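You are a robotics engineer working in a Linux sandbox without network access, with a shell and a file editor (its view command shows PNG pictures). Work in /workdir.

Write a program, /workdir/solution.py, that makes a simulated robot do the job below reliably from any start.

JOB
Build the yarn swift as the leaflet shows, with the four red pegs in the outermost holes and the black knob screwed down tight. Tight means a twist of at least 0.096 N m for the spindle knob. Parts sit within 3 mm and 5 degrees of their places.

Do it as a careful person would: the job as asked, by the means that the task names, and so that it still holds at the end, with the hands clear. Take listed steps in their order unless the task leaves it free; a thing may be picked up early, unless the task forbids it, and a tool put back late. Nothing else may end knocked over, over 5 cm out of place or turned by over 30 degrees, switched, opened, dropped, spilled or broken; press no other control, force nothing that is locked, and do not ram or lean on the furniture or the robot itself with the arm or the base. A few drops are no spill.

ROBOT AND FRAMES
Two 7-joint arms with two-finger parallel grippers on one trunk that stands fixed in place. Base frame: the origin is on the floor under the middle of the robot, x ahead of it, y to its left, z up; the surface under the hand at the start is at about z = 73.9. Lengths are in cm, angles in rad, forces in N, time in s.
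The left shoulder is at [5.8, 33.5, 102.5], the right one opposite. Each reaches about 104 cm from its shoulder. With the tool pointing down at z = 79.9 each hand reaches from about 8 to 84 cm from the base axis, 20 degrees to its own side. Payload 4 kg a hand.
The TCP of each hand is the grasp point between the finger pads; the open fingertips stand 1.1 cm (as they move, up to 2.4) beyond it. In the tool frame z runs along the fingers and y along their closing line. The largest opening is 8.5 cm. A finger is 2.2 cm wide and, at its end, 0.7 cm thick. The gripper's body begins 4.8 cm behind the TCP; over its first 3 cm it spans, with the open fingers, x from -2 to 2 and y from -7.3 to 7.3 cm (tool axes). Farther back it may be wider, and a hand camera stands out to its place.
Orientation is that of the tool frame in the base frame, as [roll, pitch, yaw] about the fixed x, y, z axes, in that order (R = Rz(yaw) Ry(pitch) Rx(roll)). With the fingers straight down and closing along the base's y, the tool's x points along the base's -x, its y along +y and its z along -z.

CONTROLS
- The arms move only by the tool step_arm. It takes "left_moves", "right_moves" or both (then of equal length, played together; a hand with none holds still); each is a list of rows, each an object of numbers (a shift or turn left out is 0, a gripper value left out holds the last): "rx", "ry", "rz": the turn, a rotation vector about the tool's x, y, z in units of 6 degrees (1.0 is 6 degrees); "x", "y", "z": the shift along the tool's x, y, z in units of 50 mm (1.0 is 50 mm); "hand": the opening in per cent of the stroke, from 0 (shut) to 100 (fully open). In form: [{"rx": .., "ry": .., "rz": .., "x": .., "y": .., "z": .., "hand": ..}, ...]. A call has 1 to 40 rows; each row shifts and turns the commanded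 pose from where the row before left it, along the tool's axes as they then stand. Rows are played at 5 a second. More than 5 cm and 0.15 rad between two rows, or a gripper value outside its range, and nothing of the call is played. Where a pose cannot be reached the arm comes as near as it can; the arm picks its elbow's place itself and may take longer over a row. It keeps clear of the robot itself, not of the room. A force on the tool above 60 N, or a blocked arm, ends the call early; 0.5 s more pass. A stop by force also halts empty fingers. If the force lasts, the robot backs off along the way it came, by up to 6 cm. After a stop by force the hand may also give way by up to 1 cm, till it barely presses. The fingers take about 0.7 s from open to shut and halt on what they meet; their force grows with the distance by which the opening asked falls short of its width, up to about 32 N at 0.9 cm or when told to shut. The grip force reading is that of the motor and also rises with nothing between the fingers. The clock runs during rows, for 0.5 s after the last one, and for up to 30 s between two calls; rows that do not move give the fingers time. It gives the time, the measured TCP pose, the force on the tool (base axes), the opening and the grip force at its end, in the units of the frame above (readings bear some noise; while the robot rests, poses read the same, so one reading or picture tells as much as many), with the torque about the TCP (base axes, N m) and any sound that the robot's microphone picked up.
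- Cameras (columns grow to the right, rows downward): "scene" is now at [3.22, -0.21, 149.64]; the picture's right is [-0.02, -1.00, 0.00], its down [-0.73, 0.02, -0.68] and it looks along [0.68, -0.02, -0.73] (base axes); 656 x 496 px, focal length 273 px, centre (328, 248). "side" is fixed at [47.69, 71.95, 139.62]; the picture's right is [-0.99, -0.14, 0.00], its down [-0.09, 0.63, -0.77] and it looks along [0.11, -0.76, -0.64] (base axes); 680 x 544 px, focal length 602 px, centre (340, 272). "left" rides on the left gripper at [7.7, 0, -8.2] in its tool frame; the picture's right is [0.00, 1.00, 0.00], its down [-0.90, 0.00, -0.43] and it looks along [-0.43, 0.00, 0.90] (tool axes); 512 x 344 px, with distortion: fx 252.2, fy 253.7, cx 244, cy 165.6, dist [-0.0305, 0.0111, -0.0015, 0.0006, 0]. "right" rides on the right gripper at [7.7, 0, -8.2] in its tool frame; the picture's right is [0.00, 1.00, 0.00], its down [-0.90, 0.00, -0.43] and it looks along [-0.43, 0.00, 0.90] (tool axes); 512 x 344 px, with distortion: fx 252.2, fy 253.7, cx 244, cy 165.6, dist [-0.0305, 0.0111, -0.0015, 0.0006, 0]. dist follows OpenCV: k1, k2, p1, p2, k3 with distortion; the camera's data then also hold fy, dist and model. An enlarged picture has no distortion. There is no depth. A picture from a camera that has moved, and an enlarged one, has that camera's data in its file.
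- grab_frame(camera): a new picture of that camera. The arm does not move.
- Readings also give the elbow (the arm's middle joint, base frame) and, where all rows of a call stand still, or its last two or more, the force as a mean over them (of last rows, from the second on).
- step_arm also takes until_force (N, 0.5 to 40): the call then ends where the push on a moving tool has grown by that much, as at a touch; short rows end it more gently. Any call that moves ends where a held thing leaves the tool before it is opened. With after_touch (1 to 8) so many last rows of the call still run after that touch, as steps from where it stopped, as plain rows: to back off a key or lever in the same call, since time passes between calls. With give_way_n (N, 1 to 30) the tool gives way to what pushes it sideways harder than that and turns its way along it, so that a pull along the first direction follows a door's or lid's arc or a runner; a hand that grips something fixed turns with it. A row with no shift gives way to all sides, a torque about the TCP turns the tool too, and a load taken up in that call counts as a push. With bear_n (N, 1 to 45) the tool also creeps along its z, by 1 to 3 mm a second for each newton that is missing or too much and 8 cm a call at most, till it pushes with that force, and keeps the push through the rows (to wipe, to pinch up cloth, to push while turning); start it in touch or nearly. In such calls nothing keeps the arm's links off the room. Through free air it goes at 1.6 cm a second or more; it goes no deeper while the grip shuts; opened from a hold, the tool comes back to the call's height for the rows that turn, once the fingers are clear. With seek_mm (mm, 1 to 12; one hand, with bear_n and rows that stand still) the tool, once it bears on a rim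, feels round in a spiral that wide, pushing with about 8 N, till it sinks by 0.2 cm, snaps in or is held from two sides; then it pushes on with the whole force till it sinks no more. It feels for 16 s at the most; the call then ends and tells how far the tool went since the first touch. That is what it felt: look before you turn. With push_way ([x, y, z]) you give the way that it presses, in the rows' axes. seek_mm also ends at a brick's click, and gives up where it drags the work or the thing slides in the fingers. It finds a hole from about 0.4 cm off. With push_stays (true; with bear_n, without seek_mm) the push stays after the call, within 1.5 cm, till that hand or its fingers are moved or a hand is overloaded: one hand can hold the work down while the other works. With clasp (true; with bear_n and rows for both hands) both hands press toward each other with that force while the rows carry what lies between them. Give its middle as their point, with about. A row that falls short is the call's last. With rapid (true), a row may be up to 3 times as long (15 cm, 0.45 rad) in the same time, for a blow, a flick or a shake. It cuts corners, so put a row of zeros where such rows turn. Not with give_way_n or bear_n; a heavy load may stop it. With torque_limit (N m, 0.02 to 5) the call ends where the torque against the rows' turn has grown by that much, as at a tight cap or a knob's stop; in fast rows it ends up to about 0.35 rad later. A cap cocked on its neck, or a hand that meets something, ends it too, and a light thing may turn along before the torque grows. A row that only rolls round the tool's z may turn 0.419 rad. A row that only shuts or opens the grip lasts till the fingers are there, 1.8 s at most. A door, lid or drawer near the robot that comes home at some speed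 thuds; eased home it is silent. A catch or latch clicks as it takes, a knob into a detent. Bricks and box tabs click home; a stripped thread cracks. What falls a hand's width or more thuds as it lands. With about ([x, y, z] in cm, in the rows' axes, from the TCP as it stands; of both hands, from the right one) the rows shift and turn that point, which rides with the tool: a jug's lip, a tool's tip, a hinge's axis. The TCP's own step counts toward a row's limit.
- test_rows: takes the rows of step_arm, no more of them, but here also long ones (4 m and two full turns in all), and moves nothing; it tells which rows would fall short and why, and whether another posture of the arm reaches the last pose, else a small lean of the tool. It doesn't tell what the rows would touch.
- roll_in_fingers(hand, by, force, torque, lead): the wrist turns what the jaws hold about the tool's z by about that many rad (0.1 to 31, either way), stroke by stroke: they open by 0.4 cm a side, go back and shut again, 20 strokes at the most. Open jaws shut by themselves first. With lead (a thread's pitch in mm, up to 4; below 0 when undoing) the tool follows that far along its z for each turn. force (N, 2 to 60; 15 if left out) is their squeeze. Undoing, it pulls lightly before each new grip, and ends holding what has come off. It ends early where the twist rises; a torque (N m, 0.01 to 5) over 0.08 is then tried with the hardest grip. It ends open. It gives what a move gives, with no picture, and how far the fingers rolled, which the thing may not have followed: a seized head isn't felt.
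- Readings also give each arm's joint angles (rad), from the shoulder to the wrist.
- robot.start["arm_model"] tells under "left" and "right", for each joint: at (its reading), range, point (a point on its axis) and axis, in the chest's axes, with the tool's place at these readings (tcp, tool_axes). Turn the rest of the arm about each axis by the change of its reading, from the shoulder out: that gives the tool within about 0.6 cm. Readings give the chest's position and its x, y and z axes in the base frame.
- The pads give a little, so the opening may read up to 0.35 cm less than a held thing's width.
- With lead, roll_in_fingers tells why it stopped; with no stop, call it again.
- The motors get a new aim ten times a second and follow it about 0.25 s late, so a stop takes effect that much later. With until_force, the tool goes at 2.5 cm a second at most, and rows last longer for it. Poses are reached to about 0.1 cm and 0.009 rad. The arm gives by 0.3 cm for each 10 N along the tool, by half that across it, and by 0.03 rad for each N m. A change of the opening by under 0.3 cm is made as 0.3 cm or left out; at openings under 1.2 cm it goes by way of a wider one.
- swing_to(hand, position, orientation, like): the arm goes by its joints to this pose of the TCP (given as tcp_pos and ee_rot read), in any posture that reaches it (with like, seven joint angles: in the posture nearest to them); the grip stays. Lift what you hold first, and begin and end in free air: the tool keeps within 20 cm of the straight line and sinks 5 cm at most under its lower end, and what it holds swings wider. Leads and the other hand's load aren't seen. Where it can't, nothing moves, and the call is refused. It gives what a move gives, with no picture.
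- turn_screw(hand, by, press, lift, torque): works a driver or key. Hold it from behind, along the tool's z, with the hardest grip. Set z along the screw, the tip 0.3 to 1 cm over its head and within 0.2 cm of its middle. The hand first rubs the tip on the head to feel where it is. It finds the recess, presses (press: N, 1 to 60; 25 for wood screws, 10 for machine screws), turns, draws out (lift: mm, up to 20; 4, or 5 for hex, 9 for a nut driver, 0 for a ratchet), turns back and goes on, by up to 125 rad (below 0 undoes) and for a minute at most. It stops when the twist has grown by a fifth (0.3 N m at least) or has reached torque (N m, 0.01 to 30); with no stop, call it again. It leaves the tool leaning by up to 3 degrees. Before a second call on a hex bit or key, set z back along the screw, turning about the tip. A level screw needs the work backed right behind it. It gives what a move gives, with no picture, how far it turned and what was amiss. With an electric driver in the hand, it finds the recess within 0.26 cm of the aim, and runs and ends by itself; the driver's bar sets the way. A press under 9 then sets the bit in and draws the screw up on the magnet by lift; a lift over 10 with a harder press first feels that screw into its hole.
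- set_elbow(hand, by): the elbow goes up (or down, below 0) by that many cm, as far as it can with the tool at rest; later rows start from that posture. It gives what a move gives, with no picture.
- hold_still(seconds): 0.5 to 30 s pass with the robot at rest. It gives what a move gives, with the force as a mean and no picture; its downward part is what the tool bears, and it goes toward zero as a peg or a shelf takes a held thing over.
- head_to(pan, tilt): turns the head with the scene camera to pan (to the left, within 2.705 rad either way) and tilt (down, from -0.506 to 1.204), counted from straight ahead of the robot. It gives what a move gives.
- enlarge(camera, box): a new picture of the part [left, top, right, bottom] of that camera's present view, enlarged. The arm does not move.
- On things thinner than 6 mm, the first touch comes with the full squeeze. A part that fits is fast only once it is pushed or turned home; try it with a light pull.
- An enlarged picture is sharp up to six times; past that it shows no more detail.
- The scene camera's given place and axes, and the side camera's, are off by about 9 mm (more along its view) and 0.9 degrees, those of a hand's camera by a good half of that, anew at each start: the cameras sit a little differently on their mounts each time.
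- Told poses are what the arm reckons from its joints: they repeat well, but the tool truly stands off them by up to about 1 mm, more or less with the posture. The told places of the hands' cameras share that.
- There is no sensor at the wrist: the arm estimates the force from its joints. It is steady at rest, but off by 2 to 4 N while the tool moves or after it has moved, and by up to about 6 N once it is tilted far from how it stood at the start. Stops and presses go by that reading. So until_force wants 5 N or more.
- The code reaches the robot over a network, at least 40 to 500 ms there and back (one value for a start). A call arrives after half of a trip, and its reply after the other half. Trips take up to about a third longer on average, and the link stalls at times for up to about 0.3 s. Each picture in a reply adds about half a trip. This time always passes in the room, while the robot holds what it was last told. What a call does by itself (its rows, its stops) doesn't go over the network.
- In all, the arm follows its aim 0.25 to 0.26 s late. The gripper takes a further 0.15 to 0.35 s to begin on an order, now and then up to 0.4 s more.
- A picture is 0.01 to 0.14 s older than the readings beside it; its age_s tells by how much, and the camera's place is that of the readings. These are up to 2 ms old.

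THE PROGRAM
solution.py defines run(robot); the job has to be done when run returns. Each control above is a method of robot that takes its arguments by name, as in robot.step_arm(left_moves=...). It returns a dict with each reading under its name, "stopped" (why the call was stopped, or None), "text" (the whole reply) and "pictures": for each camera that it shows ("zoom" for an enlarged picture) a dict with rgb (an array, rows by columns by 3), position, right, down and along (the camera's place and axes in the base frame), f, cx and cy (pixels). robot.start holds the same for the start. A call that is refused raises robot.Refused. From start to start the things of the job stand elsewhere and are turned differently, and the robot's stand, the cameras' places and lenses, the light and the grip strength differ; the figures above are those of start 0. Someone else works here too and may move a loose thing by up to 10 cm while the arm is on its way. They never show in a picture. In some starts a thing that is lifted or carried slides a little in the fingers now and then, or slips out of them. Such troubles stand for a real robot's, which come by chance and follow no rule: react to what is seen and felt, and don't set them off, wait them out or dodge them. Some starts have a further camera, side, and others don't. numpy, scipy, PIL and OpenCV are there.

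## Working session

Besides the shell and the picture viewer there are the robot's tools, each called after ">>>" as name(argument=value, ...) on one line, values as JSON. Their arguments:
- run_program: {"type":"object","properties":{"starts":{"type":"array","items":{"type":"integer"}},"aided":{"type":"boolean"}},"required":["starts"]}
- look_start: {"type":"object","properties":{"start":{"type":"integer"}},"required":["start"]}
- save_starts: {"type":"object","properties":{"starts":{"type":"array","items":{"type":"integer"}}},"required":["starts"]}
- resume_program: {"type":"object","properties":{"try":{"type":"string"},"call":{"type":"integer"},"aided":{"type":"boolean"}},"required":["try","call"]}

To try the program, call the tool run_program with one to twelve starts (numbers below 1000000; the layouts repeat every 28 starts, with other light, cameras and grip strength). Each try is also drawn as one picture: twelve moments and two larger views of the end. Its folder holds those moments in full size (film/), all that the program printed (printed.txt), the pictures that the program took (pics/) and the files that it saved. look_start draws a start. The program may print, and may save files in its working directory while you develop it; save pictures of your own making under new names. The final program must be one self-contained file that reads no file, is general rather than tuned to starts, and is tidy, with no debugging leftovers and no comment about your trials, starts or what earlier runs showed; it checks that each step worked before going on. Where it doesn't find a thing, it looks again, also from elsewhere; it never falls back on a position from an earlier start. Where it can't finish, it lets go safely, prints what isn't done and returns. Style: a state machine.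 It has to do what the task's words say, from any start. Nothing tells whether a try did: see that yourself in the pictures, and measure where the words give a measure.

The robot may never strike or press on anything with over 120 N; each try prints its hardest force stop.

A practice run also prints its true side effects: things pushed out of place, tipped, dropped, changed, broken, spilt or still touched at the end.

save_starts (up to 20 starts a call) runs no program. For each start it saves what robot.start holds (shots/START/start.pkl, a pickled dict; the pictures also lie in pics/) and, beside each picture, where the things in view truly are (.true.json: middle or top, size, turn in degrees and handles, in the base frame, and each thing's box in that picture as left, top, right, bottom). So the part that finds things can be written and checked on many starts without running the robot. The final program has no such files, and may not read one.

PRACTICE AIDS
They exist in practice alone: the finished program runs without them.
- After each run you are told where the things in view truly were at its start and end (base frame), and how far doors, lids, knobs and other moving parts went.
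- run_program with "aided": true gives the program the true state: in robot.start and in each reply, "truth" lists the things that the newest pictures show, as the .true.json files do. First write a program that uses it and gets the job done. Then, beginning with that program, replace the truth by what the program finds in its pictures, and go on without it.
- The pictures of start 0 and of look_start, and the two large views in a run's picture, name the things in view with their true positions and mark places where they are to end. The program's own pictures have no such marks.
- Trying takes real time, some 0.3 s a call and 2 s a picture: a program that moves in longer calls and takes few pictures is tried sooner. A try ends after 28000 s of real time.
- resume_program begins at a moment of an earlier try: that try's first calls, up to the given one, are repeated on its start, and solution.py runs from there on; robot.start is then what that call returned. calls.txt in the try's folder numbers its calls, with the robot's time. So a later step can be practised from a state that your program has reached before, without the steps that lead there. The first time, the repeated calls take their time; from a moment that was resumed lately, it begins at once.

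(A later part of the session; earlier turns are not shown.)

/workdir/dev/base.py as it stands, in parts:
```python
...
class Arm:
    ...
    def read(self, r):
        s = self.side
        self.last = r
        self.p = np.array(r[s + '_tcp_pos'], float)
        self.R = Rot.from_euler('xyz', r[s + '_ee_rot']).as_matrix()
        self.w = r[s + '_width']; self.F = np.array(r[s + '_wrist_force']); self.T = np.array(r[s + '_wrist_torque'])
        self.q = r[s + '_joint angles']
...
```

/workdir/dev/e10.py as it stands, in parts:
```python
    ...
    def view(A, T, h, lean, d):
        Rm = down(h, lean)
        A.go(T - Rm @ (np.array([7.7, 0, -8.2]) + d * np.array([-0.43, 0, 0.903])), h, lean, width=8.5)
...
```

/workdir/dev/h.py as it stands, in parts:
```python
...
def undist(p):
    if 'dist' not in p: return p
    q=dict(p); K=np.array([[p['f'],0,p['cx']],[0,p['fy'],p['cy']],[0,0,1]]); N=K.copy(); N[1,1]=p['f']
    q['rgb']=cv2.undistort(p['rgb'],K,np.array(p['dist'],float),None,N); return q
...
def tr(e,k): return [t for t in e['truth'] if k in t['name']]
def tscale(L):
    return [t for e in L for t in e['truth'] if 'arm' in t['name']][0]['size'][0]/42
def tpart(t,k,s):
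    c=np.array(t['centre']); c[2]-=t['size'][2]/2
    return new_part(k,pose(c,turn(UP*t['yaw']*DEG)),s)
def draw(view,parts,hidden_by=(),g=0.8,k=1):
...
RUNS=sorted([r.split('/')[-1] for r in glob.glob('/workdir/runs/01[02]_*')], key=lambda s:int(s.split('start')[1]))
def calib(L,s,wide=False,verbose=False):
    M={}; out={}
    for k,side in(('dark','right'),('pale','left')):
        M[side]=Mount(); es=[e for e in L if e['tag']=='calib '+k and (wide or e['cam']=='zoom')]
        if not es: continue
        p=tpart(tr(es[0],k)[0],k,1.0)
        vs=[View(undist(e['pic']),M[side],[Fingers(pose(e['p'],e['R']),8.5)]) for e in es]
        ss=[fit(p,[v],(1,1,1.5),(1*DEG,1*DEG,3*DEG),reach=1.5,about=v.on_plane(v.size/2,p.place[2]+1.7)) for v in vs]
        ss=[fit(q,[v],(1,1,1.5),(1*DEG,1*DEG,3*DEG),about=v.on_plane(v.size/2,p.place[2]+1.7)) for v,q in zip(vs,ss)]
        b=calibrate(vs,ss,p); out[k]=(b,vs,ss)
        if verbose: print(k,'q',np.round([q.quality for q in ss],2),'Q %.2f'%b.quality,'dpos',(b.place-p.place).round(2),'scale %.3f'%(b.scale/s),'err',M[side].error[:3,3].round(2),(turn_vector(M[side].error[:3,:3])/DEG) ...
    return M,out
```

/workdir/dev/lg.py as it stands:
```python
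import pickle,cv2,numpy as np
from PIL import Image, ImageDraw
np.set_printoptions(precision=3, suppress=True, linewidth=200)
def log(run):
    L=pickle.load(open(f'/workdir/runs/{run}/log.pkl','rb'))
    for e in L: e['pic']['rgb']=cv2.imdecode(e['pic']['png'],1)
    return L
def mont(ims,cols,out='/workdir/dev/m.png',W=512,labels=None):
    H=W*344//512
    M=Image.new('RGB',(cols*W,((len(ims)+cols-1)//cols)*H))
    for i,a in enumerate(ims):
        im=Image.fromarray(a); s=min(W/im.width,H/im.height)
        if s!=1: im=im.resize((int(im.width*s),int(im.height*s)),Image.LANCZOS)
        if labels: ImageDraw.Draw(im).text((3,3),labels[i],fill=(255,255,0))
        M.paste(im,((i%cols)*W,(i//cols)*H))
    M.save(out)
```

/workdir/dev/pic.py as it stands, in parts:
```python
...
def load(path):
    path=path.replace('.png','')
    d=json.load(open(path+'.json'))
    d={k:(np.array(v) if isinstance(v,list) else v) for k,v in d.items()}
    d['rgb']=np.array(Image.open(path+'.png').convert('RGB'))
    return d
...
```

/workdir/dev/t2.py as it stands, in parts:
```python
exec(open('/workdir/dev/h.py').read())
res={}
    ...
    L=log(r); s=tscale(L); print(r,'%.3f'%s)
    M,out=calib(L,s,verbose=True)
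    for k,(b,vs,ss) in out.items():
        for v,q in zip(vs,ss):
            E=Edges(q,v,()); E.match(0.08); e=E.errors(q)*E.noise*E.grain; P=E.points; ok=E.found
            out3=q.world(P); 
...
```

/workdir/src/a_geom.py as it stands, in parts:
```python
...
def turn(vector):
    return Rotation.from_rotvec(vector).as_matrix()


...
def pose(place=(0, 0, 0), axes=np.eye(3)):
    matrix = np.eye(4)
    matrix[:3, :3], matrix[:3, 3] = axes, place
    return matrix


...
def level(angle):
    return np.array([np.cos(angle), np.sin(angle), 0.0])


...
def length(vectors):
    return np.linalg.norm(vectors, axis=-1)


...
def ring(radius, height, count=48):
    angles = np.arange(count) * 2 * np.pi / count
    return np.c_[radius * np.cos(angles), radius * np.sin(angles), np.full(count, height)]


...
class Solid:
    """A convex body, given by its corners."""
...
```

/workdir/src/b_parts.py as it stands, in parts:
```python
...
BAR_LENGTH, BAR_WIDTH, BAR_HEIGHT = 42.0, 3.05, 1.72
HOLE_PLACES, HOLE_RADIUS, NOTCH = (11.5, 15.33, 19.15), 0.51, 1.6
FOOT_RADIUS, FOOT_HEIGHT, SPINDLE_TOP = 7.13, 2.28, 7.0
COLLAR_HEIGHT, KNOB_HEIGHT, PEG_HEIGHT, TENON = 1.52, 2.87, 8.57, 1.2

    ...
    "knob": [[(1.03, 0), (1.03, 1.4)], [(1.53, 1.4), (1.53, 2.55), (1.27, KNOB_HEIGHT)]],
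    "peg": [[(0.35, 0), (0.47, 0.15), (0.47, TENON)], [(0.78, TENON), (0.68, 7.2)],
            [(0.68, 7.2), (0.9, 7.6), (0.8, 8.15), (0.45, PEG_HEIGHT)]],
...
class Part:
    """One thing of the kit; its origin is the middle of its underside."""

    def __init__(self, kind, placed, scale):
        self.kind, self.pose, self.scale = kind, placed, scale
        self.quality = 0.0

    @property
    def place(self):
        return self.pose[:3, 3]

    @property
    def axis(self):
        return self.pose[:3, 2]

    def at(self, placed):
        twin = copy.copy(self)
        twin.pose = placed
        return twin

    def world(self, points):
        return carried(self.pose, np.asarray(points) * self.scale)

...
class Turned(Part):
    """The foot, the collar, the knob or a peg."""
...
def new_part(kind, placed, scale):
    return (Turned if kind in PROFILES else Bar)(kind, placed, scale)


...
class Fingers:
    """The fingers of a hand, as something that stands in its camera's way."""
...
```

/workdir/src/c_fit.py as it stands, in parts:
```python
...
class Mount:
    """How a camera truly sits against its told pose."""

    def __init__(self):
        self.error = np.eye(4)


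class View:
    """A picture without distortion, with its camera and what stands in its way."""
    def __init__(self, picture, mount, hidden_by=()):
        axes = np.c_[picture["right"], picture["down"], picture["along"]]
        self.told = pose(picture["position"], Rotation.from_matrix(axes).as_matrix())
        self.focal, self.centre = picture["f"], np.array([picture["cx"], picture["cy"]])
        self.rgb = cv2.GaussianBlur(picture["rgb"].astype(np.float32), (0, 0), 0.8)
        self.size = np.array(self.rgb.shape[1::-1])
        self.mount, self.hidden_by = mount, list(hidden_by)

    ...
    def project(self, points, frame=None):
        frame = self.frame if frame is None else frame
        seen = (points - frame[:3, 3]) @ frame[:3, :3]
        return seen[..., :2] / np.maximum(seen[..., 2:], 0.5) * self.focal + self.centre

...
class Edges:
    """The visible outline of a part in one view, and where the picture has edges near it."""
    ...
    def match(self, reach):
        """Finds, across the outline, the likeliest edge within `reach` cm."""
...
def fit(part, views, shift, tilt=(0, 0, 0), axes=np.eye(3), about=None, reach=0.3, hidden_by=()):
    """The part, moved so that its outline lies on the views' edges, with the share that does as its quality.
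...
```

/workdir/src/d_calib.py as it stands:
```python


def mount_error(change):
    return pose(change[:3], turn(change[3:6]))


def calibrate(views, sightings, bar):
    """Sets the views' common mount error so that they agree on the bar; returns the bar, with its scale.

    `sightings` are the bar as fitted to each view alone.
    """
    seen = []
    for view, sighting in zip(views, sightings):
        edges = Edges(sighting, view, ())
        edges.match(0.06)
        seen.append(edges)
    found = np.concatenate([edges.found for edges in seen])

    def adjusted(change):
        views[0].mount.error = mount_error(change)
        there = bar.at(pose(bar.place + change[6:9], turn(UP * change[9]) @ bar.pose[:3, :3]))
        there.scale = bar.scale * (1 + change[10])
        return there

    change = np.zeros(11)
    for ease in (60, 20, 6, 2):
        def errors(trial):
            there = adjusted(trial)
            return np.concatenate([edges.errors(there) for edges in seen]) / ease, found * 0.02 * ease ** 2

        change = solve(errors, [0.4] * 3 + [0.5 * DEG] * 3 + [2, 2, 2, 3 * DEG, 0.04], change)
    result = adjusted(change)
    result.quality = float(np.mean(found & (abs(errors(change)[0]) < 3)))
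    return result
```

```bash
cd /workdir; sed -i 's/calib(L,s,verbose=True)/calib(L,s,wide=True,verbose=True)/; s/            E=Edges(q,v,()); E.match(0.08)/            if v.focal<300: continue\n            q=b.at(b.pose); q.scale=s; q=fit(q,[v],(.3,.3,.5),(.3*DEG,.3*DEG,1*DEG),reach=.5,about=v.on_plane(v.size\/2,b.place[2]+1.7)); E=Edges(q,v,()); E.match(0.08)/' dev/t2.py; python3 dev/t2.py | cut -c1-170
```

```text
010_start1 1.010
dark q [0.87 0.95 0.92 0.98 0.91 1.   0.79 0.96 1.   1.  ] Q 0.99 dpos [-0.04 -0.08 -0.05] scale 0.992 err [-0.34 -0.04 -0.22] [-0.03 -0.31 -0.07]
pale q [0.94 0.97 1.   1.   0.95 1.   0.9  0.98 0.92 1.  ] Q 0.99 dpos [-0.21 -0.09  0.01] scale 1.006 err [0.43 0.47 0.5 ] [0.58 0.29 0.09]
010_start2 1.021
dark q [0.94 0.94 0.96 1.   0.92 1.   0.87 0.95 0.99 1.  ] Q 1.00 dpos [-0.05  0.03  0.03] scale 0.995 err [-0.39  0.27 -0.3 ] [0.17 0.23 0.09]
pale q [0.96 0.99 0.95 1.   0.92 1.   0.94 0.99 0.92 1.  ] Q 1.00 dpos [-0.1  -0.02  0.03] scale 1.001 err [-0.58  0.21  0.25] [0.6  0.14 0.28]
012_start3 1.017
dark q [0.96 0.85 0.89 1.   0.93 1.   0.91 0.93 1.   0.99] Q 0.99 dpos [-0.21  0.05  0.09] scale 0.998 err [0.11 0.09 0.16] [ 0.54 -0.31 -0.26]
pale q [0.74 0.78 0.82 1.   0.78 0.99 0.81 0.93 0.77 0.96] Q 0.99 dpos [-0.08 -0.03  0.01] scale 0.996 err [-0.04 -0.3  -0.14] [-0.21 -0.02  0.25]
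012_start4 0.983
dark q [0.97 1.   0.89 1.   0.93 1.   0.96 0.93 1.   1.  ] Q 1.00 dpos [-0.09  0.12 -0.07] scale 1.007 err [0.13 0.03 0.5 ] [ 0.66 -0.1  -0.  ]
pale q [0.71 1.   0.97 0.99 0.94 1.   0.9  0.98 0.92 1.  ] Q 0.95 dpos [-0.11 -0.1  -0.02] scale 1.002 err [ 0.1   0.46 -0.18] [-0.36  0.01 -0.22]
012_start5 1.031
dark q [0.76 0.95 0.87 1.   0.92 1.   0.96 0.96 1.   1.  ] Q 0.96 dpos [-0.    0.05  0.04] scale 0.998 err [0.34 0.34 0.03] [-0.77  0.02 -0.1 ]
pale q [0.71 0.97 0.95 0.99 0.91 1.   0.95 0.94 0.87 1.  ] Q 0.95 dpos [-0.04 -0.01  0.05] scale 0.999 err [0.16 0.17 0.01] [-0.32  0.09  0.05]
012_start6 1.012
dark q [0.78 0.86 0.9  1.   0.92 1.   0.89 0.99 1.   1.  ] Q 0.97 dpos [-0.    0.26 -0.11] scale 1.013 err [ 0.58 -0.05  0.41] [ 0.05  0.44 -0.05]
pale q [0.86 0.88 0.75 0.99 0.93 1.   0.92 1.   0.94 0.97] Q 0.99 dpos [ 0.03  0.03 -0.06] scale 0.997 err [ 0.2  -0.44  0.13] [-0.56  0.24 -0.2 ]
010_start7 0.986
dark q [0.81 0.97 0.92 1.   0.74 0.5  0.85 0.97 0.98 0.58] Q 0.91 dpos [-0.   -0.37  0.01] scale 0.971 err [ 0.54  0.03 -0.71] [-0.53  0.17 -0.  ]
pale q [0.76 0.99 1.   1.   0.93 1.   0.9  0.93 0.91 0.94] Q 0.96 dpos [ 0.05 -0.07 -0.03] scale 1.000 err [ 0.28 -0.18 -0.19] [-0.08  0.11  0.2 ]
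012_start8 0.971
dark q [0.76 0.87 0.97 1.   0.93 1.   0.91 0.93 1.   1.  ] Q 0.96 dpos [-0.02  0.12  0.11] scale 1.007 err [ 0.59 -0.02 -0.34] [-0.38 -0.04 -0.28]
pale q [0.85 0.86 1.   0.93 0.97 1.   0.94 0.93 0.84 0.99] Q 0.98 dpos [0.01 0.34 0.08] scale 1.015 err [-0.56 -0.54  0.09] [-0.    0.03 -0.04]
012_start9 1.010
dark q [0.95 0.84 0.92 1.   0.91 1.   0.83 0.99 1.   1.  ] Q 1.00 dpos [-0.1   0.05  0.05] scale 1.001 err [ 0.11 -0.2   0.29] [-0.24 -0.25  0.01]
pale q [0.74 0.68 0.64 0.94 0.75 0.96 0.72 0.82 0.69 0.98] Q 0.99 dpos [ 0.02 -0.03  0.02] scale 0.995 err [ 0.15  0.03 -0.31] [-0.22  0.02  0.39]
010_start10 0.976
dark q [0.94 0.96 0.87 1.   0.88 0.99 0.84 0.99 1.   1.  ] Q 0.99 dpos [-0.08  0.21 -0.04] scale 1.008 err [ 0.52 -0.04  0.09] [ 0.39 -0.04 -0.18]
pale q [0.82 0.97 0.97 1.   0.93 0.99 0.96 0.96 0.96 1.  ] Q 0.97 dpos [-0.03 -0.13 -0.07] scale 1.005 err [ 0.01  0.24 -0.04] [ 0.38 -0.29  0.36]
012_start11 0.981
dark q [0.75 1.   0.93 1.   0.92 1.   0.94 0.95 1.   1.  ] Q 0.96 dpos [ 0.05 -0.08 -0.03] scale 0.997 err [ 0.51  0.53 -0.35] [-0.04 -0.23 -0.17]
pale q [0.92 0.98 1.   0.93 1.   1.   0.98 0.93 0.96 1.  ] Q 0.99 dpos [-0.07  0.21 -0.04] scale 1.015 err [ 0.02 -0.37  0.2 ] [-0.36  0.58 -0.05]
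010_start12 1.005
dark q [0.87 0.94 0.95 1.   0.91 1.   0.79 0.88 1.   1.  ] Q 0.99 dpos [ 0.11 -0.2  -0.04] scale 0.986 err [ 0.33 -0.09 -0.08] [-0.61  0.3  -0.19]
pale q [0.7  0.89 0.93 1.   0.93 1.   0.84 0.92 0.95 1.  ] Q 0.94 dpos [ 0.    0.15 -0.01] scale 0.986 err [ 0.22  0.04 -0.36] [0.08 0.38 0.26]
010_start13 1.038
dark q [0.86 0.95 0.79 1.   0.81 1.   0.86 0.95 0.93 1.  ] Q 0.95 dpos [0.08 0.   0.01] scale 0.996 err [ 0.47  0.17 -0.03] [ 0.02  0.57 -0.11]
pale q [0.68 0.97 0.92 1.   0.92 1.   0.94 0.93 0.9  1.  ] Q 0.93 dpos [-0.04  0.    0.05] scale 1.003 err [ 0.4  -0.07  0.36] [0.3  0.45 0.11]
012_start14 1.007
dark q [0.77 0.97 0.91 1.   0.92 1.   0.95 0.99 1.   1.  ] Q 0.97 dpos [-0.04  0.36 -0.15] scale 1.023 err [-0.08 -0.07  0.54] [ 0.24  0.2  -0.31]
pale q [0.96 0.96 0.92 0.93 0.98 1.   0.96 0.95 0.83 0.94] Q 0.98 dpos [-0.02  0.14 -0.1 ] scale 1.006 err [ 0.06 -0.26 -0.15] [ 0.05 -0.32 -0.19]
012_start15 0.995
dark q [0.96 0.84 0.91 1.   0.92 1.   0.82 0.99 0.99 1.  ] Q 1.00 dpos [-0.02  0.2  -0.05] scale 1.007 err [ 0.33 -0.27  0.37] [0.05 0.14 0.05]
pale q [0.79 0.82 0.92 1.   0.86 0.98 0.92 0.97 0.81 1.  ] Q 0.99 dpos [-0.12 -0.29 -0.16] scale 1.016 err [0.16 0.22 0.66] [0.37 0.67 0.29]
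012_start16 1.043
dark q [0.96 0.99 0.91 1.   0.94 1.   0.95 0.99 1.   1.  ] Q 1.00 dpos [ 0.12 -0.37  0.01] scale 0.977 err [-0.2   0.01 -0.82] [0.24 0.36 0.01]
pale q [0.99 1.   1.   0.94 1.   1.   0.98 1.   1.   1.  ] Q 1.00 dpos [-0.11  0.1   0.04] scale 1.007 err [ 0.08 -0.06  0.25] [-0.04 -0.04  0.  ]
012_start17 0.983
dark q [0.96 0.88 0.91 1.   0.9  1.   0.75 0.96 0.97 1.  ] Q 0.99 dpos [ 0.12  0.1  -0.02] scale 1.000 err [0.31 0.14 0.01] [-0.17 -0.39 -0.3 ]
pale q [0.91 0.96 0.9  0.96 0.93 1.   0.73 0.95 0.94 0.99] Q 0.92 dpos [ 0.07  0.14 -0.03] scale 1.005 err [ 0.55  0.33 -0.13] [-0.32 -0.57  0.17]
012_start19 1.029
dark q [0.78 0.96 0.8  1.   0.91 1.   0.85 0.97 0.99 1.  ] Q 0.96 dpos [-0.03 -0.01  0.04] scale 1.000 err [ 0.   -0.48  0.25] [ 0.27 -0.25 -0.02]
pale q [0.72 0.99 0.94 0.99 0.92 1.   0.95 0.98 0.96 1.  ] Q 0.95 dpos [ 0.08 -0.32 -0.16] scale 1.014 err [0.14 0.12 0.59] [-0.36  0.17 -0.07]
darkbot -0.015 +- 0.008 28
darkend 0.046 +- 0.016 67
darkr -0.002 +- 0.007 269
darktop 0.001 +- 0.005 90
darkx0 0.003 +- 0.004 89
darkx1 -0.004 +- 0.003 90
darkx2 -0.006 +- 0.011 90
palebot -0.006 +- 0.005 33
paleend 0.039 +- 0.020 77
paler -0.002 +- 0.007 270
paletop 0.004 +- 0.006 90
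palex0 0.004 +- 0.006 90
palex1 -0.004 +- 0.004 90
palex2 -0.007 +- 0.013 90
```

```bash
cd /workdir; sed -i 's/(11.5, 15.33, 19.15), 0.51/(11.46, 15.28, 19.1), 0.508/' src/b_parts.py
python3 - <<'E'
import re
p='/workdir/src/c_fit.py'; s=open(p).read()
s=s.replace('''    """How a camera truly sits against its told pose."""

    def __init__(self):
        self.error = np.eye(4)
''','''    """How a camera truly sits against its told pose, and how its lens differs from the told one."""

    def __init__(self):
        self.error, self.lens = np.eye(4), 1.0
''')
s=s.replace('''self.focal, self.centre = picture["f"]''','''self.told_focal, self.centre = picture["f"]''')
s=s.replace('''    @property
    def eye(self):''','''    @property
    def focal(self):
        return self.told_focal * self.mount.lens

    @property
    def eye(self):''')
open(p,'w').write(s)
p='/workdir/src/d_calib.py'; s=open(p).read()
s=s.replace("views[0].mount.error = mount_error(change)","views[0].mount.error, views[0].mount.lens = mount_error(change), 1 + change[11]").replace("np.zeros(11)","np.zeros(12)").replace("3 * DEG, 0.04]","3 * DEG, 0.04, 0.015]")
open(p,'w').write(s)
p='/workdir/dev/h.py'; s=open(p).read()
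s=s.replace("es=[e for e in L if e['tag']=='calib '+k and (wide or e['cam']=='zoom')]","es=[e for e in L if (e['tag']=='calib '+k or (e['tag']=='over '+k and e['side']==side and more)) and (wide or e['cam']=='zoom')]").replace("verbose=False):","verbose=False,more=True):").replace("8.5)]) for e in es]","e['w'])]) for e in es]")
s=s.replace("'err',M[side]","'lens %.3f'%M[side].lens,'err',M[side]").replace("print(k,'q',np.round([q.quality for q in ss],2)","print(k,len(ss),'q %.2f'%min(q.quality for q in ss)")
open(p,'w').write(s)
E
cat > dev/t3.py <<'E'
exec(open('/workdir/dev/h.py').read())
for r in RUNS:
    L=log(r); s=tscale(L); print(r,'%.3f'%s)
    M,out=calib(L,s,wide=True,verbose=True)
E
python3 dev/t3.py
```

```text
010_start1 1.010
dark 12 q 0.75 Q 0.98 dpos [-0.02 -0.02 -0.06] scale 0.999 lens 0.996 err [-0.36 -0.05 -0.33] [-0.03 -0.27 -0.04]
pale 12 q 0.67 Q 0.96 dpos [-0.06 -0.    0.01] scale 1.001 lens 1.001 err [0.44 0.47 0.56] [ 0.58  0.25 -0.38]
010_start2 1.021
dark 12 q 0.70 Q 0.99 dpos [-0.06  0.11  0.01] scale 1.003 lens 0.997 err [-0.42  0.27 -0.43] [0.18 0.28 0.05]
pale 12 q 0.69 Q 0.99 dpos [-0.04  0.05  0.03] scale 0.999 lens 1.001 err [-0.57  0.2   0.26] [0.58 0.12 0.08]
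012_start3 1.017
dark 12 q 0.79 Q 0.99 dpos [-0.08  0.09  0.07] scale 1.004 lens 0.998 err [0.11 0.09 0.08] [ 0.55 -0.32  0.15]
pale 12 q 0.64 Q 0.98 dpos [ 0.   -0.14 -0.02] scale 1.004 lens 0.993 err [-0.03 -0.3  -0.18] [-0.19 -0.04 -0.08]
012_start4 0.983
dark 12 q 0.75 Q 0.99 dpos [-0.1   0.03 -0.07] scale 1.003 lens 1.002 err [0.11 0.03 0.53] [ 0.68 -0.03 -0.02]
pale 12 q 0.73 Q 0.95 dpos [-0.05 -0.08 -0.02] scale 1.004 lens 0.995 err [ 0.11  0.45 -0.15] [-0.39 -0.   -0.43]
012_start5 1.031
dark 12 q 0.68 Q 0.96 dpos [0.05 0.03 0.03] scale 0.999 lens 0.999 err [ 0.34  0.34 -0.02] [-0.77  0.02  0.1 ]
pale 12 q 0.64 Q 0.95 dpos [-0.02  0.06  0.05] scale 0.997 lens 0.999 err [0.17 0.17 0.04] [-0.32  0.07 -0.  ]
012_start6 1.012
dark 10 q 0.78 Q 0.97 dpos [-0.    0.09 -0.1 ] scale 1.005 lens 1.005 err [ 0.56 -0.05  0.46] [ 0.05  0.47 -0.08]
pale 12 q 0.72 Q 0.98 dpos [ 0.08 -0.04 -0.07] scale 0.995 lens 1.003 err [ 0.19 -0.43  0.13] [-0.54  0.27 -0.03]
010_start7 0.986
dark 12 q 0.55 Q 0.96 dpos [ 0.02  0.01 -0.04] scale 0.998 lens 0.981 err [ 0.55  0.04 -0.94] [-0.5   0.19 -0.17]
pale 12 q 0.66 Q 0.96 dpos [ 0.07 -0.11 -0.04] scale 1.005 lens 0.995 err [ 0.28 -0.18 -0.2 ] [-0.06  0.09  0.12]
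012_start8 0.971
dark 12 q 0.72 Q 0.99 dpos [0.03 0.03 0.12] scale 1.003 lens 0.995 err [ 0.59 -0.01 -0.17] [-0.34 -0.05 -0.13]
pale 12 q 0.67 Q 0.98 dpos [-0.   -0.02  0.12] scale 0.994 lens 1.007 err [-0.54 -0.52  0.36] [ 0.04  0.01 -0.07]
012_start9 1.010
dark 10 q 0.83 Q 1.00 dpos [-0.08  0.04  0.03] scale 1.004 lens 0.999 err [ 0.09 -0.19  0.27] [-0.22 -0.2   0.07]
pale 12 q 0.64 Q 0.98 dpos [ 0.12 -0.14 -0.  ] scale 1.005 lens 0.993 err [ 0.16  0.04 -0.37] [-0.19 -0.01  0.09]
010_start10 0.976
dark 12 q 0.70 Q 0.98 dpos [-0.05  0.15 -0.04] scale 1.007 lens 0.999 err [ 0.5  -0.04  0.11] [ 0.38  0.02 -0.05]
pale 12 q 0.64 Q 1.00 dpos [-0.01 -0.05 -0.07] scale 1.002 lens 0.995 err [0.01 0.24 0.11] [ 0.38 -0.29  0.33]
012_start11 0.981
dark 12 q 0.68 Q 0.96 dpos [ 0.03 -0.02 -0.05] scale 1.004 lens 0.995 err [ 0.51  0.54 -0.39] [-0.02 -0.23 -0.22]
pale 12 q 0.68 Q 0.99 dpos [ 0.05 -0.02 -0.02] scale 1.002 lens 1.003 err [ 0.02 -0.37  0.34] [-0.37  0.58  0.35]
010_start12 1.005
dark 12 q 0.79 Q 0.99 dpos [ 0.03 -0.08 -0.06] scale 0.996 lens 0.995 err [ 0.31 -0.08 -0.23] [-0.6   0.36 -0.45]
pale 12 q 0.75 Q 0.98 dpos [-0.04  0.06 -0.02] scale 0.995 lens 0.998 err [ 0.23  0.04 -0.52] [0.08 0.33 0.42]
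010_start13 1.038
dark 12 q 0.71 Q 0.95 dpos [-0.02  0.05  0.  ] scale 1.001 lens 0.996 err [ 0.46  0.17 -0.09] [ 0.02  0.62 -0.42]
pale 12 q 0.65 Q 0.96 dpos [0.04 0.09 0.05] scale 1.002 lens 0.999 err [ 0.41 -0.07  0.38] [ 0.3   0.43 -0.19]
012_start14 1.007
dark 12 q 0.69 Q 0.97 dpos [-0.01 -0.09 -0.1 ] scale 0.997 lens 1.014 err [-0.08 -0.07  0.75] [ 0.24  0.22 -0.31]
pale 12 q 0.65 Q 0.99 dpos [-0.04  0.03 -0.1 ] scale 1.002 lens 1.000 err [ 0.05 -0.26 -0.07] [ 0.07 -0.29 -0.23]
012_start15 0.995
dark 10 q 0.81 Q 1.00 dpos [-0.01  0.21 -0.06] scale 1.011 lens 0.997 err [ 0.31 -0.27  0.37] [0.05 0.19 0.08]
pale 12 q 0.67 Q 0.97 dpos [ 0.01  0.11 -0.13] scale 0.994 lens 1.013 err [0.19 0.21 0.85] [ 0.36  0.58 -0.45]
012_start16 1.043
dark 10 q 0.91 Q 1.00 dpos [ 0.12 -0.33 -0.01] scale 0.982 lens 0.999 err [-0.2   0.01 -0.91] [0.24 0.37 0.06]
pale 12 q 0.75 Q 0.99 dpos [0.03 0.   0.05] scale 1.001 lens 1.003 err [ 0.07 -0.05  0.26] [-0.03 -0.02  0.4 ]
012_start17 0.983
dark 10 q 0.77 Q 0.99 dpos [ 0.11  0.15 -0.03] scale 1.006 lens 0.997 err [ 0.3   0.15 -0.06] [-0.16 -0.36 -0.3 ]
pale 12 q 0.66 Q 0.93 dpos [ 0.02 -0.05 -0.02] scale 0.996 lens 1.007 err [ 0.55  0.32 -0.11] [-0.33 -0.56 -0.14]
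012_start19 1.029
dark 12 q 0.64 Q 0.96 dpos [-0.01 -0.11  0.05] scale 0.996 lens 1.003 err [-0.   -0.47  0.25] [ 0.28 -0.24 -0.01]
pale 12 q 0.62 Q 0.94 dpos [ 0.09 -0.13 -0.14] scale 1.005 lens 1.006 err [0.14 0.11 0.62] [-0.38  0.15 -0.22]
```

```bash
cd /workdir; python3 - <<'E'
p='/workdir/src/c_fit.py'; s=open(p).read()
s=s.replace('''    """How a camera truly sits against its told pose, and how its lens differs from the told one."""

    def __init__(self):
        self.error, self.lens = np.eye(4), 1.0
''','''    """How a camera truly sits against its told pose."""

    def __init__(self):
        self.error = np.eye(4)
''')
s=s.replace('''self.told_focal, self.centre = picture["f"]''','''self.focal, self.centre = picture["f"]''')
s=s.replace('''    @property
    def focal(self):
        return self.told_focal * self.mount.lens

''','')
open(p,'w').write(s)
p='/workdir/src/d_calib.py'; s=open(p).read()
s=s.replace("views[0].mount.error, views[0].mount.lens = mount_error(change), 1 + change[11]","views[0].mount.error = mount_error(change)").replace("np.zeros(12)","np.zeros(11)").replace("3 * DEG, 0.04, 0.015]","3 * DEG, 0.04]").replace("[0.4] * 3 +","[0.4, 0.4, 0.8] +").replace("0.02 * ease","0.04 * ease")
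open(p,'w').write(s)
p='/workdir/dev/h.py'; s=open(p).read()
s=s.replace("'lens %.3f'%M[side].lens,","")
s+='''
import os,pickle
def cal(r,L,s):
    """calibration with the true scale imposed (for model fitting); cached"""
    f=f'/workdir/dev/cal_{r}.pkl'
    if not os.path.exists(f):
        M,out=calib(L,s,wide=True)
        res={}
        for k,(b,vs,ss) in out.items():
            side='right' if k=='dark' else 'left'
            vs[0].mount.error=np.eye(4); b0=b.at(b.pose); b0.scale=s
            global solve
            old=solve
            def s2(errors,spread,*a,**kw):
                if len(spread)==11: spread=list(spread[:10])+[0.001]
                return old(errors,spread,*a,**kw)
            solve=s2; b=calibrate(vs,ss,b0); solve=old
            res[side]=(M[side].error,b.place[2])
        pickle.dump(res,open(f,'wb'))
    res=pickle.load(open(f,'rb')); M={}; Z={}
    for k,(e,z) in res.items(): M[k]=Mount(); M[k].error=e; Z[k]=z
    return M,Z
def vw(e,M): return View(undist(e['pic']),M[e['side']],[Fingers(pose(e['p'],e['R']),e['w'])])
R13=['013_start0','013_start3','013_start8']
'''
open(p,'w').write(s)
E
cat > dev/t4.py <<'E'
exec(open('/workdir/dev/h.py').read())
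def setprof(k): Turned.SOLIDS[k]=[Solid(np.vstack([ring(*pt) for pt in pc])) for pc in PROFILES[k]]
def jac(k,E,q):
    # derivative of each outline point w.r.t. the profile's (r,z) values
    P=E.points; r=length(P[:,:2]); u=np.c_[P[:,:2]/r[:,None],0*r]
    flat=[(i,j) for i,pc in enumerate(PROFILES[k]) for j in range(len(pc))]
    W=np.zeros((len(P),len(flat))); best=np.full(len(P),0.03+0.01*r)
    for n,(i,j) in enumerate(flat):
        if j+1<len(PROFILES[k][i]):
            a,b=np.array(PROFILES[k][i][j]),np.array(PROFILES[k][i][j+1]); t=np.clip((np.c_[r,P[:,2]]-a)@(b-a)/((b-a)@(b-a)),0,1)
            d=length(np.c_[r,P[:,2]]-a-t[:,None]*(b-a)); m=d<best; best[m]=d[m]; W[m]=0; W[m,n]=1-t[m]; W[m,n+1]=t[m]
    f=lambda d:((E.view.project(q.world(P+1e-3*d))-E.view.project(q.world(P)))*E.normals).sum(1)/1e-3/E.noise
    return np.c_[W*f(u)[:,None],W*f(UP)[:,None]],flat,np.stack([f(d) for d in np.eye(3)]+[f(np.cross(d,P)) for d in np.eye(3)[:2]],1)
k=sys.argv[1]; data=[]
for r in R13+RUNS:
    L=log(r); s=tscale(L); M,Z=cal(r,L,s)
    if k=='peg':
        for e in L:
            if e['tag']=='lying peg' and e['cam']=='zoom':
                v=vw(e,M); t=min([t for t in tr(e,k) if t['tilt']>45],key=lambda t:length(v.project(np.array(t['centre']))-v.size/2))
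                c=np.array(t['centre']); c[2]=Z['left']+0.85*s
                qs=[fit(new_part(k,pose(c-level(a)*4.3*s,turn(UP*a)@turn([0,np.pi/2,0])),s),[v],(1,1,.03),(3*DEG,3*DEG,10*DEG),reach=1) for a in np.arange(0,360,10)*DEG]
                data.append(([v],max(qs,key=lambda q:q.quality),(.3,.3,.03),(1*DEG,1*DEG,3*DEG)))
    es=[e for e in L if e['tag'] in('over '+k,'side '+k) and e['cam']=='zoom']
    if k=='peg': es=es[:2]
    if not es or not tr(es[-1],k): continue
    t=min(tr(es[-1],k),key=lambda t:length(t['centre']-es[-1]['p']))
    if min(length(np.array(t['centre'])-u['centre']) for u in tr(es[0],k) or [dict(centre=0)])>.15 or t['tilt'] or t['foot_top_z'][0]<Z[es[0]['side']]-.3: continue
    p=tpart(t,k,s); p.pose[2,3]=Z[es[0]['side']]+(0.2*s if k=='peg' else 0)
    for e in es: data.append(([vw(e,M)],p,(.3,.3,.05),(0,0,0)))
for it in range(6):
    H=0;g=0;qs=[]
    for vs,p,sh,tl in data:
        q=fit(p,vs,sh,tl,reach=.6); qs.append(q)
        if q.quality<.3: continue
        E=Edges(q,vs[0],()); E.match(.15 if it<3 else .08); e=E.errors(q); J,flat,Jp=jac(k,E,q); w=E.found/(1+(e/(3 if it<3 else 1.5))**2)*0.15
        if tl[0]: pri=np.array([.03,.3,.3,.05,.05]); pri[:3]=np.where(abs(q.pose[2,:3])>.7,.03,.3); 
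        else: pri=np.array([.3,.3,.05,1e-4,1e-4])
        A=np.linalg.inv(Jp.T@(w[:,None]*Jp)+np.diag(pri**-2)); B=J.T@(w[:,None]*Jp)
        H=H+J.T@(w[:,None]*J)-B@A@B.T; g=g+J.T@(w*e)-B@A@(Jp.T@(w*e))
    n=len(flat); d=-np.linalg.solve(H+np.eye(2*n)/.03**2,g)
    for m,(i,j) in enumerate(flat): a,b=PROFILES[k][i][j]; PROFILES[k][i][j]=(round(float(a+d[m]),3),round(float(b+d[n+m]),3))
    setprof(k); print(np.mean([q.quality for q in qs]).round(3),PROFILES[k])
print('sd',np.sqrt(np.diag(np.linalg.inv(H+np.eye(2*n)))))
mont([draw(d[0][0],[q]) for d,q in list(zip(data,qs))[:12]],4,W=490)
E
python3 dev/t4.py peg
```

```text
0.556 [[(0.367, -0.022), (0.477, 0.144), (0.467, 1.2)], [(0.81, 1.229), (0.706, 7.2)], [(0.683, 7.198), (0.905, 7.629), (0.822, 8.152), (0.471, 8.591)]]
0.628 [[(0.36, -0.033), (0.485, 0.131), (0.474, 1.219)], [(0.842, 1.214), (0.719, 7.2)], [(0.691, 7.194), (0.899, 7.68), (0.854, 8.166), (0.49, 8.603)]]
0.868 [[(0.356, -0.028), (0.483, 0.125), (0.47, 1.219)], [(0.853, 1.227), (0.725, 7.2)], [(0.692, 7.193), (0.892, 7.669), (0.859, 8.183), (0.496, 8.595)]]
0.876 [[(0.352, -0.024), (0.481, 0.126), (0.469, 1.219)], [(0.858, 1.232), (0.728, 7.2)], [(0.694, 7.192), (0.892, 7.66), (0.858, 8.188), (0.499, 8.588)]]
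0.874 [[(0.349, -0.021), (0.48, 0.129), (0.469, 1.219)], [(0.86, 1.235), (0.729, 7.2)], [(0.693, 7.192), (0.892, 7.653), (0.857, 8.188), (0.501, 8.583)]]
0.875 [[(0.347, -0.019), (0.48, 0.131), (0.47, 1.219)], [(0.861, 1.236), (0.73, 7.199)], [(0.694, 7.192), (0.892, 7.648), (0.857, 8.187), (0.502, 8.581)]]
sd [0.073 0.022 0.025 0.004 0.007 0.398 0.004 0.006 0.034 0.074 0.096 1.    0.071 0.192 0.916 0.063 0.053 0.06 ]
```

View /workdir/dev/m.png

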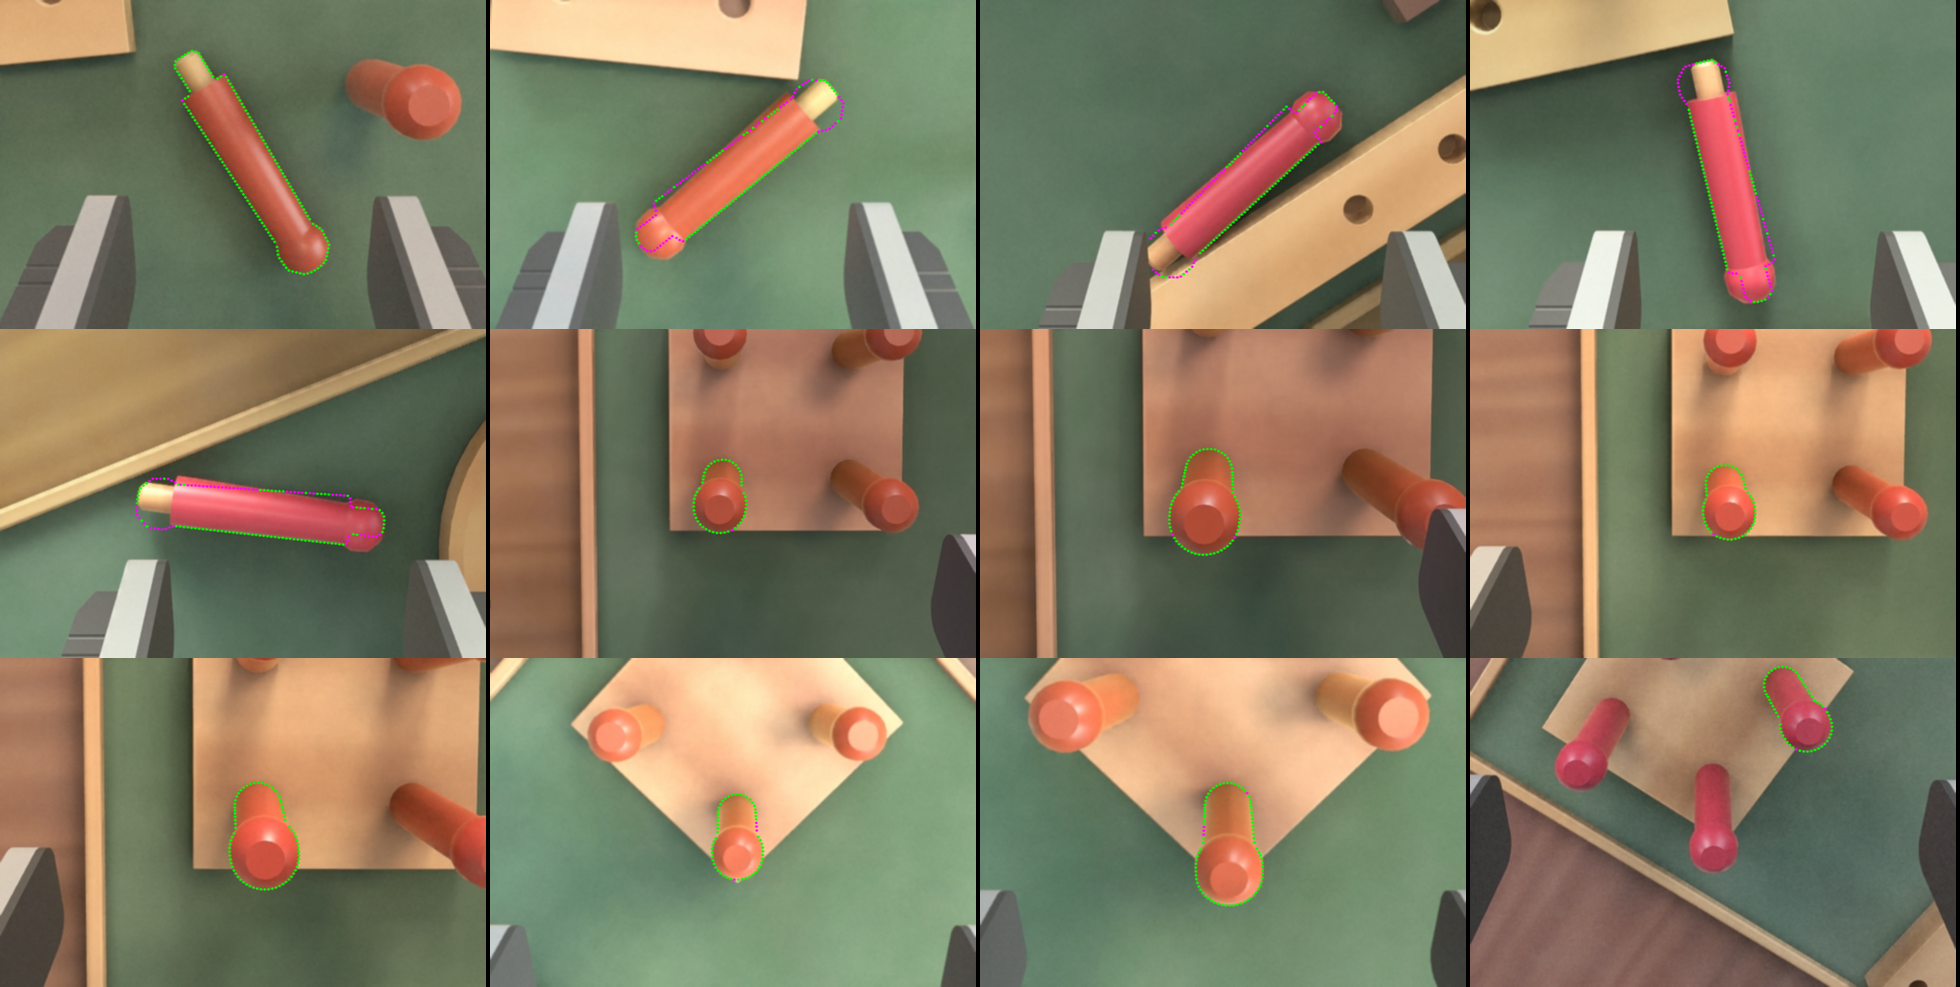

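```bash
cd /workdir; python3 - <<'E'
p='/workdir/src/b_parts.py'; s=open(p).read()
i=s.index('    "peg": [['); j=s.index('}',i)
s=s[:i]+'''    "peg": [[(0.35, 0), (0.475, 0.13), (0.475, TENON)], [(0.86, TENON), (0.725, 7.2)],
            [(0.725, 7.2), (0.895, 7.65), (0.857, 8.19), (0.5, PEG_HEIGHT)]],
'''+s[j:]
s=s.replace('8.57, 1.2','8.58, 1.23')
open(p,'w').write(s)
E
python3 dev/t4.py peg | tail -3; cp dev/m.png dev/m0.png; python3 dev/t4.py collar | tail -3;  python3 dev/t4.py foot | tail -3; cp dev/m.png dev/m1.png; python3 dev/t4.py knob | tail -3; python3 - <<'E'
from PIL import Image
a=[Image.open(f'/workdir/dev/{n}.png') for n in('m0','m1','m')]
M=Image.new('RGB',(1960,329*4))
M.paste(a[0].crop((0,0,1960,329)),(0,0)); M.paste(a[1].crop((0,329,1960,658)),(0,329)); M.paste(a[2].crop((0,329,1960,987)),(0,658)); M.save('/workdir/dev/m.png')
E
```

```text
0.918 [[(0.346, -0.014), (0.48, 0.152), (0.484, 1.23)], [(0.87, 1.224), (0.727, 7.2)], [(0.731, 7.197), (0.895, 7.608), (0.859, 8.147), (0.481, 8.543)]]
0.916 [[(0.348, -0.017), (0.48, 0.152), (0.484, 1.23)], [(0.87, 1.22), (0.727, 7.2)], [(0.732, 7.196), (0.896, 7.604), (0.859, 8.145), (0.48, 8.54)]]
sd [0.036 0.013 0.015 0.003 0.024 0.371 0.004 0.005 0.03  0.068 0.079 1.    0.065 1.    0.926 0.057 0.05  0.054]
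0.936 [[(1.58, 0.014), (1.629, 0.039), (1.631, 1.463), (1.583, 1.516)]]
0.936 [[(1.586, 0.012), (1.63, 0.04), (1.631, 1.462), (1.582, 1.517)]]
sd [0.077 0.003 0.002 0.02  0.246 0.012 0.008 0.015]
0.921 [[(7.155, 0.586), (7.178, 1.852), (6.821, 2.222)], [(0.374, 2.28), (0.361, 6.937)]]
0.922 [[(7.157, 0.59), (7.18, 1.854), (6.828, 2.221)], [(0.373, 2.28), (0.364, 6.931)]]
sd [0.015 0.013 0.036 0.059 0.025 0.043 0.038 0.044 1.    0.048]
0.663 [[(1.035, -0.042), (1.052, 1.4)], [(1.582, 1.516), (1.574, 2.594), (1.309, 2.891)]]
0.664 [[(1.036, -0.038), (1.051, 1.4)], [(1.588, 1.531), (1.575, 2.593), (1.309, 2.895)]]
sd [0.007 0.021 0.005 0.004 0.021 0.042 1.    0.038 0.035 0.035]
```

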